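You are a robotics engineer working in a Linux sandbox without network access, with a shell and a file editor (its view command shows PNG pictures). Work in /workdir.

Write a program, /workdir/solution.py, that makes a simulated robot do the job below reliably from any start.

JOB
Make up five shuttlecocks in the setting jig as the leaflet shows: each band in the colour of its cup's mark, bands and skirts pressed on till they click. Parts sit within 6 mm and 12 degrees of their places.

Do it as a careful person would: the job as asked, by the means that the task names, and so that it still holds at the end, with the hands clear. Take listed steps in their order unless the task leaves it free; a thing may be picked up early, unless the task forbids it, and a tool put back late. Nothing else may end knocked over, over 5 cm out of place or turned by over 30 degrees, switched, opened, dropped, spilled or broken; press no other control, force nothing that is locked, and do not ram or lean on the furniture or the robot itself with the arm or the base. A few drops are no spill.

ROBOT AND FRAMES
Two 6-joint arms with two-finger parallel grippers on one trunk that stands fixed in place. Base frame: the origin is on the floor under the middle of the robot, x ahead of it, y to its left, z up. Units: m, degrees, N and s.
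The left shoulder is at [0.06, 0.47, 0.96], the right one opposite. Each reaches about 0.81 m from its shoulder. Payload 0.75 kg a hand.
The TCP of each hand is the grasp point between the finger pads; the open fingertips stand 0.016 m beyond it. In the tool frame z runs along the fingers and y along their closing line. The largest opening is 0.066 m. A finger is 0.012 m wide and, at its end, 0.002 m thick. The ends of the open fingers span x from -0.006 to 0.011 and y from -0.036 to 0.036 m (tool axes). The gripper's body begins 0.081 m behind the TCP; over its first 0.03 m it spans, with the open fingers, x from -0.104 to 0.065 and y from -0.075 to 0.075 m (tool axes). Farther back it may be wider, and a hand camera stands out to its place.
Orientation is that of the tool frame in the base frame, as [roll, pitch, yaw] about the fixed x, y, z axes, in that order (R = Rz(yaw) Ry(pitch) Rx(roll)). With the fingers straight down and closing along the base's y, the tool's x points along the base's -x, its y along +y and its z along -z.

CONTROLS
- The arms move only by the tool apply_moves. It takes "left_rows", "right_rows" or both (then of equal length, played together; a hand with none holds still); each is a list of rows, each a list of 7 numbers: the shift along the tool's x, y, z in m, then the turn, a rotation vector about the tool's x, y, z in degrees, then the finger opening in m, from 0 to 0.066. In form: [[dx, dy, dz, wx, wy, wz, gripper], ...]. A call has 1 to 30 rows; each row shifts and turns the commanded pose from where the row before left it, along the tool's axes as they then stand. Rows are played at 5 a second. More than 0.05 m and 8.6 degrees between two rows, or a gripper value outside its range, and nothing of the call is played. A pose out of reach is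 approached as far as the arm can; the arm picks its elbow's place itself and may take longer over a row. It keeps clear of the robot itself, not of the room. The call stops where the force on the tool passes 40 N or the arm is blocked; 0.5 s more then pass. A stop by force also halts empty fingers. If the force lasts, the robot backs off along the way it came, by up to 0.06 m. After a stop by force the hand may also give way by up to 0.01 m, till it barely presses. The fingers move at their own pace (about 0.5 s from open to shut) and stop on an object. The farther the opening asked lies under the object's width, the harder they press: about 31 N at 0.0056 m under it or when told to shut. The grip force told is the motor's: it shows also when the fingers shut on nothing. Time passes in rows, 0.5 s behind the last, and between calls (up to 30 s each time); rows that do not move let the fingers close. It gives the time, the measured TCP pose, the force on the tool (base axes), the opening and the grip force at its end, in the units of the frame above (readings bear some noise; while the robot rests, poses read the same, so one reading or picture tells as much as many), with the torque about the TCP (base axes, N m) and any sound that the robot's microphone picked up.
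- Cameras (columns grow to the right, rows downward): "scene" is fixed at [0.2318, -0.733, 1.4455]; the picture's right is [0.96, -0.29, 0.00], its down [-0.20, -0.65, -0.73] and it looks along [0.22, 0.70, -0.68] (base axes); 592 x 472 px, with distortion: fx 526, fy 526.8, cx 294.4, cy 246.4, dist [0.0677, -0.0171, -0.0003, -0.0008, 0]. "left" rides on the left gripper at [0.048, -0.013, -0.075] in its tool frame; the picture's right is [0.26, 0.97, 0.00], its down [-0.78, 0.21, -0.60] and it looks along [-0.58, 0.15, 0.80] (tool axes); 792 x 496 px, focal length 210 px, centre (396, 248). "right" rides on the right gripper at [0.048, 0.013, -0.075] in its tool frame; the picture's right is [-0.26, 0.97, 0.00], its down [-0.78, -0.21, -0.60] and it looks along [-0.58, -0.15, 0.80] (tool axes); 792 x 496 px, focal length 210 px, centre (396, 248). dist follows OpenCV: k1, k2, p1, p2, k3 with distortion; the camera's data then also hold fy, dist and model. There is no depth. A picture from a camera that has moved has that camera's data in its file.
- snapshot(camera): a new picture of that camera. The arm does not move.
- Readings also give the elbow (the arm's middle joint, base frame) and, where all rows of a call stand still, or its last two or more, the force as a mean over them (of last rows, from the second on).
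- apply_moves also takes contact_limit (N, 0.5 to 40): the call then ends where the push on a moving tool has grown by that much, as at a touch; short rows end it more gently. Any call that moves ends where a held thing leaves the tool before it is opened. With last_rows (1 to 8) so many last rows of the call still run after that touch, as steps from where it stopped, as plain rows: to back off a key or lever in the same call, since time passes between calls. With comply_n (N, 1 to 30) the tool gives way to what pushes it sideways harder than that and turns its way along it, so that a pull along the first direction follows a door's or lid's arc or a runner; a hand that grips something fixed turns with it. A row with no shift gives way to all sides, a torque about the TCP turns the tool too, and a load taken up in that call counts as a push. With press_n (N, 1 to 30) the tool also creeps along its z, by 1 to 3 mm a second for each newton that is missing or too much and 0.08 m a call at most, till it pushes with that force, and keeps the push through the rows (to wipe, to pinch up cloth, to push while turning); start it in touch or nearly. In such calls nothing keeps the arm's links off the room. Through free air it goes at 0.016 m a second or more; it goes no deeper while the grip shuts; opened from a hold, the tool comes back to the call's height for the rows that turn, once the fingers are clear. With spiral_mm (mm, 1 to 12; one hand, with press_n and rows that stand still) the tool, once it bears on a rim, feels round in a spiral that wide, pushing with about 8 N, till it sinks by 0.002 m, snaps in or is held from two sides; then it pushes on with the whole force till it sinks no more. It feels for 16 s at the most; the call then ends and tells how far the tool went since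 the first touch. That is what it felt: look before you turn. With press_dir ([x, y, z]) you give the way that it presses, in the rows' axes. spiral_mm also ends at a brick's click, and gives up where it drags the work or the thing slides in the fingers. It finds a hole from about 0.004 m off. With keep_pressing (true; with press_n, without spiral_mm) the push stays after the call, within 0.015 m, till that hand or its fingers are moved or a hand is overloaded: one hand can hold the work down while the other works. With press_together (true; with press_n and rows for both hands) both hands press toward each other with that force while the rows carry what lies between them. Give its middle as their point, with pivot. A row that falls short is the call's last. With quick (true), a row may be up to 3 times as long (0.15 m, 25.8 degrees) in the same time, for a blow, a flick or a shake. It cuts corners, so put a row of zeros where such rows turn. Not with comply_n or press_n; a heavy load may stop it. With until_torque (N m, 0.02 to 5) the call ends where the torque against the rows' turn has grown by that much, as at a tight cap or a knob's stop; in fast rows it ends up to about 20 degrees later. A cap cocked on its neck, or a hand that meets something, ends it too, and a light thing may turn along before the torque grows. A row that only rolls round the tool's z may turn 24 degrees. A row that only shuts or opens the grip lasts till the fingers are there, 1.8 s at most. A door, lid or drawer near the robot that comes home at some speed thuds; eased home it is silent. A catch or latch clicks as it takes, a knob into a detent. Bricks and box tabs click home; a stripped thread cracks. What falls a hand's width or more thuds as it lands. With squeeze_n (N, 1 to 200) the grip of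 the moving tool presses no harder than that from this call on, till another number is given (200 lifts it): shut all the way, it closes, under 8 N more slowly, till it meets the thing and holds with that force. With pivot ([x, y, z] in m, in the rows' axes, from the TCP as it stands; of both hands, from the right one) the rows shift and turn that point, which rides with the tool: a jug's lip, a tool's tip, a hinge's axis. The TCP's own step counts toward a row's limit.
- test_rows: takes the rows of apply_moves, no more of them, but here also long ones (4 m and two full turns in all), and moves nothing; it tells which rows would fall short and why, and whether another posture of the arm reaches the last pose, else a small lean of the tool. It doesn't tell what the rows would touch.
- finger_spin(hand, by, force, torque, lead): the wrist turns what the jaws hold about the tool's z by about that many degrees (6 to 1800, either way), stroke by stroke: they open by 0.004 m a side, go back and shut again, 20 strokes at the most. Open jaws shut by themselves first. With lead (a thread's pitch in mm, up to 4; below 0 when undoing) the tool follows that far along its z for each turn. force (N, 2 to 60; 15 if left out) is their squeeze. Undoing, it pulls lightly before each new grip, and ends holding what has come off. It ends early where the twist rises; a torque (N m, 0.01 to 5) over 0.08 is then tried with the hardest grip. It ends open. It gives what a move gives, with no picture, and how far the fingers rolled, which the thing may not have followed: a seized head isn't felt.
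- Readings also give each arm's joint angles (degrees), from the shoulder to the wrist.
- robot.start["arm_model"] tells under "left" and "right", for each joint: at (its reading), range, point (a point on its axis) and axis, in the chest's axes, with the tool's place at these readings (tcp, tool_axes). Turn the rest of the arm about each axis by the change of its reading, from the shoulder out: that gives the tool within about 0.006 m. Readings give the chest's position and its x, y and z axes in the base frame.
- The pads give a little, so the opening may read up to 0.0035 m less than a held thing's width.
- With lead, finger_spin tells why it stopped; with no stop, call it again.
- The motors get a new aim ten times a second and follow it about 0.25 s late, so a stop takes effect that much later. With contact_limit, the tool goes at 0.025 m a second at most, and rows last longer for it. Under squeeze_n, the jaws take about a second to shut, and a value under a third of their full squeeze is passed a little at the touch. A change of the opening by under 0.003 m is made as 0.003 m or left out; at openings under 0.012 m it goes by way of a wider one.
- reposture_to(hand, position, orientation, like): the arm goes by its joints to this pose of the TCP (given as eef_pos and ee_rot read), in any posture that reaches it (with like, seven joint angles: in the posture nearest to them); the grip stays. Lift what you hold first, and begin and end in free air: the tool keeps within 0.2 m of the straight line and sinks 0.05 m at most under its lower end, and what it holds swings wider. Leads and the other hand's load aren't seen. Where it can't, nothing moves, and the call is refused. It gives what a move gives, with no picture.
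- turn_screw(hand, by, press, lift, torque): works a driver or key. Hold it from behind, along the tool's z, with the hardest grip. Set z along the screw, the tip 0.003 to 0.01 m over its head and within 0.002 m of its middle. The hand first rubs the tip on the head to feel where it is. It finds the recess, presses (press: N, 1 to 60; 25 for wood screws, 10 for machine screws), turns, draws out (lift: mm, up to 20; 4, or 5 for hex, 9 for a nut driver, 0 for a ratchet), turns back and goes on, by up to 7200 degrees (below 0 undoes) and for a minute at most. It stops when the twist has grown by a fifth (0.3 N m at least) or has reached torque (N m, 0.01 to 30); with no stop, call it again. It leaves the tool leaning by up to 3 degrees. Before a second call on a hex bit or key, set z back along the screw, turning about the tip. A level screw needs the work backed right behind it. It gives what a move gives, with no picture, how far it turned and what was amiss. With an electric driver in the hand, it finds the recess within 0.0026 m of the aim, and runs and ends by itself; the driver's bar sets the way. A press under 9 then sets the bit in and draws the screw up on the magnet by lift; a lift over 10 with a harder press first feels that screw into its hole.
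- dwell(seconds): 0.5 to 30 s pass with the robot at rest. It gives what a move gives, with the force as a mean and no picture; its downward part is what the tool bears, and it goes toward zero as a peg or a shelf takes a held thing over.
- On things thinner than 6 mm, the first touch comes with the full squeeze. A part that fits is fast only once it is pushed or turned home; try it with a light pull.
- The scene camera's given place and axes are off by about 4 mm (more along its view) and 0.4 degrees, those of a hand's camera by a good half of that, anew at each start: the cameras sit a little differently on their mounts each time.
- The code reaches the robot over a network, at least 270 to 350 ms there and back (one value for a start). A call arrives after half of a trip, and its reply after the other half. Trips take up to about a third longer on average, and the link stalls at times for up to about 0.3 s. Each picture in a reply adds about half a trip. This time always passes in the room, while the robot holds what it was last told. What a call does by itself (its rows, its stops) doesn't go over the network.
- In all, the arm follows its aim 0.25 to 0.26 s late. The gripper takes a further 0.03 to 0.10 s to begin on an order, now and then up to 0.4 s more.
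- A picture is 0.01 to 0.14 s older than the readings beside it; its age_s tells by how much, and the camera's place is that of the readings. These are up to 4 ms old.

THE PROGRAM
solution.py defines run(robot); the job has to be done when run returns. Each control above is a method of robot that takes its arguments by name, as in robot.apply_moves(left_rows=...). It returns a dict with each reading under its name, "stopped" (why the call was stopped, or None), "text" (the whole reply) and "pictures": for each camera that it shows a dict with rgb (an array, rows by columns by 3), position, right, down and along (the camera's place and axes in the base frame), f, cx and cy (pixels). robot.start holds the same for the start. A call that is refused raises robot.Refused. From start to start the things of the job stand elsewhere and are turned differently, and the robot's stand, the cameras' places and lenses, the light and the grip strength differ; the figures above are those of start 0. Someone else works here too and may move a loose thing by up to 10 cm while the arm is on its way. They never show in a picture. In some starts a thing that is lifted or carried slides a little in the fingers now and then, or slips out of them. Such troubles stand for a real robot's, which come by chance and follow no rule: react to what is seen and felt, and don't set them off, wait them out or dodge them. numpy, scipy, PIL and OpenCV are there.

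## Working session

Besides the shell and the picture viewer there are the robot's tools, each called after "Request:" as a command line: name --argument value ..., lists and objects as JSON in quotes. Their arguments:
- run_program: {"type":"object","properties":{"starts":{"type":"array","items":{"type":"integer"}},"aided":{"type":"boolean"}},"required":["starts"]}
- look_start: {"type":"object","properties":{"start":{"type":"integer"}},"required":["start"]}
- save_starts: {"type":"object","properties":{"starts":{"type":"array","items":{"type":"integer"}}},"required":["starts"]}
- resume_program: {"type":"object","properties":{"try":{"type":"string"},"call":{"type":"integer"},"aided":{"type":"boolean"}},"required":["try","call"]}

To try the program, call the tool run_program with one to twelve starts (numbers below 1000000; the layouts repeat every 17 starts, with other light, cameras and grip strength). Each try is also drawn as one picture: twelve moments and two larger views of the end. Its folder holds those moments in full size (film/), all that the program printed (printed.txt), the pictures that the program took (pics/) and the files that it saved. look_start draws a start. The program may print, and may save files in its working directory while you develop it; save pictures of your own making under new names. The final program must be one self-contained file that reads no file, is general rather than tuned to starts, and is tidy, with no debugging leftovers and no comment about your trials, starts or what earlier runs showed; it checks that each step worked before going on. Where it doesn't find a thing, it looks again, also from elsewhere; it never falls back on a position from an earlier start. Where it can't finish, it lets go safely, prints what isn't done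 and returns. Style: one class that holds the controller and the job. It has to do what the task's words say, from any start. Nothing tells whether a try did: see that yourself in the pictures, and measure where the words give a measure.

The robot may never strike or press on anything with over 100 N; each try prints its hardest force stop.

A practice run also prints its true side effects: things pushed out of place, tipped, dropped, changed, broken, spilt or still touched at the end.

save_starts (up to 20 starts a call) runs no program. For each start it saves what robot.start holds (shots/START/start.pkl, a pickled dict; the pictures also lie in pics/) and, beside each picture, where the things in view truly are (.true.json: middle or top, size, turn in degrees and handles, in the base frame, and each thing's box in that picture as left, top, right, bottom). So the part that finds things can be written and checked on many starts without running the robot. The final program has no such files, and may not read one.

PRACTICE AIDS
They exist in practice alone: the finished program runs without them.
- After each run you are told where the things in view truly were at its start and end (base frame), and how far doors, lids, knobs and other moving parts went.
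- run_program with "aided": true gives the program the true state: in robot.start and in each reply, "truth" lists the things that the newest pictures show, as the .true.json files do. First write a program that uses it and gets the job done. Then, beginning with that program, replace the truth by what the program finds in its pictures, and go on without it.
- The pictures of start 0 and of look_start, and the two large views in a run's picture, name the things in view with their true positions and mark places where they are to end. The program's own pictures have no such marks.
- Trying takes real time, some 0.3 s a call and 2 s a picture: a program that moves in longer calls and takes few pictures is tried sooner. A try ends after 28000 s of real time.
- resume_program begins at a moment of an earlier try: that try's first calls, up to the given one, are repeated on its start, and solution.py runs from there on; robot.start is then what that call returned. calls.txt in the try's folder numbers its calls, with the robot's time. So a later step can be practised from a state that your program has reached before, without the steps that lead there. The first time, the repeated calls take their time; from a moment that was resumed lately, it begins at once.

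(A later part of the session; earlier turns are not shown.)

Request:
run_program --starts '[17,20,24,30,28,18,21,22]' --aided true

```text
start 17: the program ran to its end; ended at 2483 s after 977 calls; force stops 0; side effects: none; picture: runs/021_start17/film.png
truly, at the start (base frame, m): blank cork middle [0.385, 0.216, 0.757], turned -90.0 degrees; setting cone middle [0.596, -0.177, 0.775], turned 155.0 degrees; blank cork middle [0.385, 0.168, 0.757], turned -90.0 degrees; setting cone middle [0.568, -0.29, 0.775], turned -10.0 degrees; blank cork middle [0.385, 0.12, 0.757], turned -90.0 degrees; setting cone middle [0.45, -0.42, 0.775], turned -102.0 degrees; blank cork middle [0.385, 0.072, 0.757], turned -90.0 degrees; setting cone middle [0.446, -0.029, 0.775], turned -48.0 degrees; blank cork middle [0.385, 0.024, 0.757], turned -90.0 degrees; setting cone middle [0.497, -0.321, 0.775], turned -50.0 degrees; green speed band middle [0.385, -0.17, 0.759], turned 90.0 degrees; glued skirt middle [0.478, 0.265, 0.76], turned 47.0 degrees; blue speed band middle [0.385, -0.074, 0.759], turned 90.0 degrees; glued skirt middle [0.54, 0.308, 0.781], turned 90.0 degrees; red speed band middle [0.385, -0.266, 0.759], turned 90.0 degrees; glued skirt middle [0.405, 0.392, 0.781], turned 90.0 degrees
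truly, at the end (base frame, m): setting cone middle [0.516, 0.02, 0.816], turned 130.0 degrees; setting cone middle [0.515, 0.104, 0.816], turned 3.0 degrees; setting cone middle [0.515, -0.148, 0.816], turned -79.0 degrees; setting cone middle [0.515, 0.188, 0.816], turned -37.0 degrees; setting cone middle [0.515, -0.064, 0.816], turned -27.0 degrees; green speed band middle [0.515, -0.148, 0.768], turned 52.0 degrees; glued skirt middle [0.515, 0.104, 0.799], turned -49.0 degrees; blue speed band middle [0.515, 0.104, 0.768], turned -163.0 degrees; glued skirt middle [0.516, 0.02, 0.799], turned 78.0 degrees; red speed band middle [0.515, 0.02, 0.768], turned 27.0 degrees; glued skirt middle [0.515, -0.064, 0.799], turned -140.0 degrees; blue speed band middle [0.515, -0.064, 0.768], turned 100.0 degrees; glued skirt middle [0.515, 0.188, 0.799], turned 60.0 degrees; green speed band middle [0.515, 0.188, 0.768], turned 102.0 degrees; glued skirt middle [0.515, -0.148, 0.799], turned 35.0 degrees; used frame middle [0.436, -0.563, 0.757], turned 70.0 degrees
calls 977 clock 2482.3 cpu 67 real 1841

start 20: the program ran to its end; ended at 3699 s after 1352 calls; force stops 0; side effects: none; picture: runs/021_start20/film.png
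truly, at the start (base frame, m): blank cork middle [0.435, 0.266, 0.757], turned -90.0 degrees; setting cone middle [0.669, 0.176, 0.775], turned 62.0 degrees; blank cork middle [0.435, 0.218, 0.757], turned -90.0 degrees; setting cone middle [0.377, -0.277, 0.775], turned 101.0 degrees; blank cork middle [0.435, 0.17, 0.757], turned -90.0 degrees; setting cone middle [0.663, -0.051, 0.775], turned 115.0 degrees; blank cork middle [0.435, 0.122, 0.757], turned -90.0 degrees; setting cone middle [0.692, -0.276, 0.775], turned 158.0 degrees; blank cork middle [0.435, 0.074, 0.757], turned -90.0 degrees; setting cone middle [0.45, -0.324, 0.775], turned -146.0 degrees; green speed band middle [0.435, -0.12, 0.759], turned 90.0 degrees; glued skirt middle [0.5, 0.358, 0.781], turned 90.0 degrees; blue speed band middle [0.435, -0.024, 0.759], turned 90.0 degrees; glued skirt middle [0.59, 0.358, 0.781], turned 90.0 degrees; red speed band middle [0.435, -0.216, 0.759], turned 90.0 degrees; glued skirt middle [0.455, 0.442, 0.781], turned 90.0 degrees
truly, at the end (base frame, m): setting cone middle [0.732, 0.266, 0.755], turned -102.0 degrees; setting cone middle [0.565, 0.07, 0.817], turned 114.0 degrees; setting cone middle [0.565, 0.238, 0.816], turned -121.0 degrees; setting cone middle [0.565, 0.154, 0.817], turned -154.0 degrees; setting cone middle [0.565, -0.014, 0.816], turned -71.0 degrees; green speed band middle [0.565, -0.098, 0.768], turned 84.0 degrees; glued skirt middle [0.565, 0.07, 0.799], turned 80.0 degrees; blue speed band middle [0.565, 0.154, 0.768], turned -163.0 degrees; glued skirt middle [0.565, -0.014, 0.799], turned 27.0 degrees; red speed band middle [0.565, 0.07, 0.768], turned 101.0 degrees; glued skirt middle [0.565, 0.154, 0.799],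 turned 28.0 degrees; blue speed band middle [0.565, -0.014, 0.768], turned -53.0 degrees; glued skirt middle [0.565, 0.238, 0.799], turned 67.0 degrees; green speed band middle [0.565, 0.238, 0.768], turned 126.0 degrees; glued skirt middle [0.565, -0.098, 0.799], turned 58.0 degrees; used frame middle [0.486, -0.513, 0.757], turned 70.0 degrees
Traceback (most recent call last):
  File "solution.py", line 1504, in main
    try: s.go()
         ~~~~^^
  File "solution.py", line 1508, in go
    def go(s): s.work(); s.overview()
               ~~~~~~^^
  File "solution.py", line 1409, in work
    self.complete(kind, cup)
    ~~~~~~~~~~~~~^^^^^^^^^^^
  File "solution.py", line 1399, in complete
    raise RuntimeError(f'no {kind} could be fitted in cup {cup + 1}')
RuntimeError: no cone could be fitted in cup 5
calls 1352 clock 3698.3 cpu 212 real 2630

start 24: the program ran to its end; ended at 2805 s after 1069 calls; force stops 0; side effects: none; picture: runs/021_start24/film.png
truly, at the start (base frame, m): blank cork middle [0.435, 0.266, 0.757], turned -90.0 degrees; setting cone middle [0.376, 0.033, 0.775], turned -13.0 degrees; blank cork middle [0.435, 0.218, 0.757], turned -90.0 degrees; setting cone middle [0.598, -0.274, 0.775], turned -154.0 degrees; blank cork middle [0.435, 0.17, 0.757], turned -90.0 degrees; setting cone middle [0.695, -0.171, 0.775], turned -97.0 degrees; blank cork middle [0.435, 0.122, 0.757], turned -90.0 degrees; setting cone middle [0.606, -0.173, 0.775], turned -11.0 degrees; blank cork middle [0.435, 0.075, 0.759], turned -177.0 degrees; setting cone middle [0.51, -0.152, 0.775], turned 100.0 degrees; green speed band middle [0.435, -0.12, 0.759], turned 90.0 degrees; glued skirt middle [0.5, 0.358, 0.781], turned 90.0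 degrees; blue speed band middle [0.435, -0.024, 0.759], turned 90.0 degrees; glued skirt middle [0.59, 0.358, 0.781], turned 90.0 degrees; red speed band middle [0.435, -0.216, 0.759], turned 90.0 degrees; glued skirt middle [0.455, 0.442, 0.781], turned 90.0 degrees
truly, at the end (base frame, m): setting cone middle [0.565, 0.238, 0.816], turned 11.0 degrees; setting cone middle [0.565, -0.014, 0.816], turned -131.0 degrees; setting cone middle [0.565, 0.07, 0.816], turned -107.0 degrees; setting cone middle [0.565, -0.098, 0.816], turned 1.0 degrees; setting cone middle [0.565, 0.154, 0.817], turned 136.0 degrees; green speed band middle [0.565, -0.098, 0.768], turned 90.0 degrees; glued skirt middle [0.565, 0.07, 0.799], turned 80.0 degrees; blue speed band middle [0.565, 0.154, 0.768], turned -176.0 degrees; glued skirt middle [0.565, -0.014, 0.799], turned 147.0 degrees; glued skirt middle [0.565, 0.154, 0.799], turned 92.0 degrees; glued skirt middle [0.565, 0.238, 0.799], turned 66.0 degrees; green speed band middle [0.565, 0.238, 0.768], turned 114.0 degrees; glued skirt middle [0.565, -0.098, 0.799], turned -7.0 degrees; used frame middle [0.486, -0.513, 0.757], turned 70.0 degrees; used cork middle [0.477, -0.538, 0.753], turned 70.0 degrees; used cork middle [0.595, -0.468, 0.753], turned -55.0 degrees
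calls 1069 clock 2803.9 cpu 87 real 2006

start 30: the program ran to its end; ended at 3825 s after 1514 calls; force stops 1, the hardest at 40 N; side effects: none; picture: runs/021_start30/film.png
truly, at the start (base frame, m): blank cork middle [0.434, 0.279, 0.763], turned 32.0 degrees; setting cone middle [0.675, -0.302, 0.775], turned 64.0 degrees; blank cork middle [0.435, 0.218, 0.757], turned -90.0 degrees; setting cone middle [0.68, -0.107, 0.775], turned -76.0 degrees; blank cork middle [0.435, 0.17, 0.757], turned -90.0 degrees; setting cone middle [0.563, -0.18, 0.775], turned -37.0 degrees; blank cork middle [0.435, 0.122, 0.757], turned -90.0 degrees; setting cone middle [0.505, -0.069, 0.775], turned -140.0 degrees; blank cork middle [0.435, 0.074, 0.757], turned -90.0 degrees; setting cone middle [0.553, -0.309, 0.775], turned -8.0 degrees; green speed band middle [0.435, -0.12, 0.759], turned 90.0 degrees; glued skirt middle [0.5, 0.358, 0.781], turned 90.0 degrees; blue speed band middle [0.435, -0.024, 0.759], turned 90.0 degrees; glued skirt middle [0.59, 0.358, 0.781], turned 90.0 degrees; red speed band middle [0.435, -0.216, 0.759], turned 90.0 degrees; glued skirt middle [0.455, 0.442, 0.781], turned 90.0 degrees
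truly, at the end (base frame, m): setting cone middle [0.565, -0.014, 0.817], turned 89.0 degrees; setting cone middle [0.565, 0.07, 0.816], turned -75.0 degrees; setting cone middle [0.568, 0.153, 0.817], turned -13.0 degrees; setting cone middle [0.565, 0.238, 0.816], turned -105.0 degrees; setting cone middle [0.565, -0.098, 0.817], turned 4.0 degrees; green speed band middle [0.565, 0.238, 0.768], turned 179.0 degrees; glued skirt middle [0.565, 0.07, 0.799], turned 83.0 degrees; blue speed band middle [0.565, 0.154, 0.768], turned -177.0 degrees; glued skirt middle [0.565, -0.014, 0.799], turned 29.0 degrees; red speed band middle [0.565, 0.07, 0.768], turned 107.0 degrees; glued skirt middle [0.567, 0.153, 0.8], turned 26.0 degrees; blue speed band middle [0.565, -0.014, 0.768], turned 66.0 degrees; glued skirt middle [0.565, 0.238, 0.799], turned 68.0 degrees; green speed band middle [0.565, -0.098, 0.768], turned 126.0 degrees; glued skirt middle [0.565, -0.098, 0.799], turned 68.0 degrees; used frame middle [0.486, -0.513, 0.757], turned 70.0 degrees
calls 1514 clock 3824.7 cpu 102 real 2748

start 28: the program ran to its end; ended at 2582 s after 1051 calls; force stops 0; side effects: none; picture: runs/021_start28/film.png
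truly, at the start (base frame, m): blank cork middle [0.385, 0.216, 0.757], turned -90.0 degrees; setting cone middle [0.699, -0.345, 0.775], turned 23.0 degrees; blank cork middle [0.385, 0.168, 0.757], turned -90.0 degrees; setting cone middle [0.452, -0.296, 0.775], turned 135.0 degrees; blank cork middle [0.385, 0.12, 0.757], turned -90.0 degrees; setting cone middle [0.554, -0.229, 0.775], turned -142.0 degrees; blank cork middle [0.385, 0.072, 0.757], turned -90.0 degrees; setting cone middle [0.709, -0.42, 0.775], turned -35.0 degrees; blank cork middle [0.385, 0.024, 0.757], turned -90.0 degrees; setting cone middle [0.568, -0.316, 0.775], turned -35.0 degrees; green speed band middle [0.385, -0.17, 0.759], turned 90.0 degrees; glued skirt middle [0.45, 0.308, 0.781], turned 90.0 degrees; blue speed band middle [0.385, -0.074, 0.759], turned 90.0 degrees; glued skirt middle [0.54, 0.308, 0.781], turned 90.0 degrees; red speed band middle [0.385, -0.266, 0.759], turned 90.0 degrees; glued skirt middle [0.405, 0.392, 0.781], turned 90.0 degrees
truly, at the end (base frame, m): setting cone middle [0.515, 0.02, 0.816], turned 81.0 degrees; setting cone middle [0.515, 0.104, 0.816], turned 152.0 degrees; setting cone middle [0.515, 0.188, 0.816], turned -93.0 degrees; setting cone middle [0.515, -0.148, 0.816], turned 4.0 degrees; setting cone middle [0.515, -0.064, 0.816], turned -12.0 degrees; green speed band middle [0.515, -0.148, 0.768], turned 85.0 degrees; glued skirt middle [0.515, -0.064, 0.799], turned -35.0 degrees; blue speed band middle [0.515, 0.104, 0.768], turned -161.0 degrees; glued skirt middle [0.515, 0.104, 0.799], turned 40.0 degrees; red speed band middle [0.515, 0.02, 0.768], turned 30.0 degrees; glued skirt middle [0.515, 0.188, 0.799], turned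 64.0 degrees; blue speed band middle [0.515, -0.064, 0.768], turned 96.0 degrees; glued skirt middle [0.515, 0.02, 0.799], turned 59.0 degrees; green speed band middle [0.515, 0.188, 0.768], turned 121.0 degrees; glued skirt middle [0.515, -0.148, 0.799], turned 42.0 degrees; used frame middle [0.436, -0.563, 0.757], turned 70.0 degrees
calls 1051 clock 2580.8 cpu 53 real 1932

start 18: the program ran to its end; ended at 2449 s after 1007 calls; force stops 1, the hardest at 41 N; side effects: none; picture: runs/021_start18/film.png
truly, at the start (base frame, m): blank cork middle [0.335, 0.166, 0.757], turned -90.0 degrees; setting cone middle [0.591, -0.209, 0.775], turned -96.0 degrees; blank cork middle [0.335, 0.118, 0.757], turned -90.0 degrees; setting cone middle [0.392, -0.291, 0.775], turned -61.0 degrees; blank cork middle [0.335, 0.07, 0.757], turned -90.0 degrees; setting cone middle [0.562, -0.405, 0.775], turned 138.0 degrees; blank cork middle [0.335, 0.022, 0.757], turned -90.0 degrees; setting cone middle [0.585, -0.108, 0.775], turned 31.0 degrees; blank cork middle [0.335, -0.026, 0.757], turned -90.0 degrees; setting cone middle [0.622, -0.308, 0.775], turned -14.0 degrees; green speed band middle [0.335, -0.22, 0.759], turned 90.0 degrees; glued skirt middle [0.4, 0.258, 0.781], turned 90.0 degrees; blue speed band middle [0.335, -0.124, 0.759], turned 90.0 degrees; glued skirt middle [0.49, 0.258, 0.781], turned 90.0 degrees; red speed band middle [0.335, -0.316, 0.759], turned 90.0 degrees; glued skirt middle [0.355, 0.342, 0.781], turned 90.0 degrees
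truly, at the end (base frame, m): setting cone middle [0.465, 0.138, 0.817], turned -36.0 degrees; setting cone middle [0.465, -0.114, 0.817], turned -37.0 degrees; setting cone middle [0.465, -0.198, 0.817], turned 161.0 degrees; setting cone middle [0.465, 0.054, 0.816], turned 20.0 degrees; setting cone middle [0.465, -0.03, 0.816], turned 23.0 degrees; green speed band middle [0.465, -0.198, 0.768], turned 79.0 degrees; glued skirt middle [0.465, -0.03, 0.799], turned 136.0 degrees; blue speed band middle [0.465, 0.054, 0.768], turned -159.0 degrees; glued skirt middle [0.465, -0.114, 0.799], turned 82.0 degrees; red speed band middle [0.465, -0.03, 0.769], turned -174.0 degrees; glued skirt middle [0.465, 0.054, 0.799], turned 57.0 degrees; blue speed band middle [0.465, -0.114, 0.768], turned 118.0 degrees; glued skirt middle [0.465, 0.138, 0.799], turned 83.0 degrees; green speed band middle [0.465, 0.138, 0.768], turned 78.0 degrees; glued skirt middle [0.465, -0.198, 0.799], turned 46.0 degrees; red tape gun middle [0.464, 0.534, 0.769], turned 10.0 degrees
calls 1007 clock 2448.3 cpu 52 real 1747

start 21: the program ran to its end; ended at 2278 s after 927 calls; force stops 0; side effects: none; picture: runs/021_start21/film.png
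truly, at the start (base frame, m): blank cork middle [0.335, 0.166, 0.757], turned -90.0 degrees; setting cone middle [0.552, -0.386, 0.775], turned 121.0 degrees; blank cork middle [0.335, 0.118, 0.757], turned -90.0 degrees; setting cone middle [0.391, -0.169, 0.775], turned -137.0 degrees; blank cork middle [0.335, 0.07, 0.757], turned -90.0 degrees; setting cone middle [0.28, -0.254, 0.775], turned 31.0 degrees; blank cork middle [0.335, 0.022, 0.757], turned -90.0 degrees; setting cone middle [0.588, -0.279, 0.775], turned 38.0 degrees; blank cork middle [0.335, -0.026, 0.757], turned -90.0 degrees; setting cone middle [0.423, -0.408, 0.775], turned -178.0 degrees; green speed band middle [0.335, -0.22, 0.759], turned 90.0 degrees; glued skirt middle [0.4, 0.258, 0.781], turned 90.0 degrees; blue speed band middle [0.335, -0.124, 0.759], turned 90.0 degrees; glued skirt middle [0.49, 0.258, 0.781], turned 90.0 degrees; red speed band middle [0.335, -0.316, 0.759], turned 90.0 degrees; glued skirt middle [0.355, 0.342, 0.781], turned 90.0 degrees
truly, at the end (base frame, m): setting cone middle [0.465, -0.114, 0.816], turned 145.0 degrees; setting cone middle [0.466, 0.137, 0.817], turned -114.0 degrees; setting cone middle [0.465, -0.03, 0.816], turned 31.0 degrees; setting cone middle [0.465, 0.054, 0.816], turned 61.0 degrees; setting cone middle [0.465, -0.198, 0.817], turned -154.0 degrees; green speed band middle [0.465, -0.198, 0.768], turned 79.0 degrees; glued skirt middle [0.465, -0.03, 0.799], turned 97.0 degrees; blue speed band middle [0.465, 0.054, 0.768], turned -173.0 degrees; glued skirt middle [0.465, -0.198, 0.799], turned 57.0 degrees; red speed band middle [0.465, -0.03, 0.768], turned 107.0 degrees; glued skirt middle [0.465, 0.054, 0.799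], turned 54.0 degrees; blue speed band middle [0.465, -0.114, 0.768], turned 100.0 degrees; glued skirt middle [0.465, -0.114, 0.799], turned 152.0 degrees; green speed band middle [0.465, 0.138, 0.768], turned 78.0 degrees; glued skirt middle [0.466, 0.138, 0.799], turned 65.0 degrees; red tape gun middle [0.464, 0.534, 0.769], turned 10.0 degrees
calls 927 clock 2276.9 cpu 52 real 1642

start 22: the program ran to its end; ended at 2754 s after 1160 calls; force stops 0; side effects: none; picture: runs/021_start22/film.png
truly, at the start (base frame, m): blank cork middle [0.335, 0.166, 0.757], turned -90.0 degrees; setting cone middle [0.594, -0.219, 0.775], turned -132.0 degrees; blank cork middle [0.335, 0.118, 0.757], turned -90.0 degrees; setting cone middle [0.589, -0.084, 0.775], turned -122.0 degrees; blank cork middle [0.335, 0.07, 0.757], turned -90.0 degrees; setting cone middle [0.458, -0.313, 0.775], turned 16.0 degrees; blank cork middle [0.335, 0.022, 0.757], turned -90.0 degrees; setting cone middle [0.629, -0.401, 0.775], turned -116.0 degrees; blank cork middle [0.335, -0.026, 0.757], turned -90.0 degrees; setting cone middle [0.496, -0.247, 0.775], turned -17.0 degrees; green speed band middle [0.335, -0.22, 0.759], turned 90.0 degrees; glued skirt middle [0.4, 0.258, 0.781], turned 90.0 degrees; blue speed band middle [0.335, -0.124, 0.759], turned 90.0 degrees; glued skirt middle [0.49, 0.258, 0.781], turned 90.0 degrees; red speed band middle [0.335, -0.316, 0.759], turned 90.0 degrees; glued skirt middle [0.355, 0.342, 0.781], turned 90.0 degrees
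truly, at the end (base frame, m): setting cone middle [0.465, -0.198, 0.816], turned 83.0 degrees; setting cone middle [0.465, 0.054, 0.816], turned -109.0 degrees; setting cone middle [0.465, -0.03, 0.816], turned 41.0 degrees; setting cone middle [0.465, -0.114, 0.816], turned -92.0 degrees; setting cone middle [0.465, 0.138, 0.817], turned 41.0 degrees; green speed band middle [0.465, -0.198, 0.768], turned 80.0 degrees; glued skirt middle [0.465, 0.054, 0.799], turned 64.0 degrees; blue speed band middle [0.465, 0.054, 0.768], turned 56.0 degrees; glued skirt middle [0.465, -0.114, 0.799], turned 111.0 degrees; red speed band middle [0.465, -0.03, 0.768], turned 77.0 degrees; glued skirt middle [0.465, 0.138, 0.799], turned 83.0 degrees; blue speed band middle [0.465, -0.114, 0.768], turned 97.0 degrees; glued skirt middle [0.465, -0.03, 0.799], turned 50.0 degrees; green speed band middle [0.465, 0.138, 0.768], turned 77.0 degrees; glued skirt middle [0.465, -0.198, 0.799], turned 46.0 degrees; red tape gun middle [0.464, 0.534, 0.769], turned 10.0 degrees
calls 1160 clock 2753.8 cpu 79 real 2039
```

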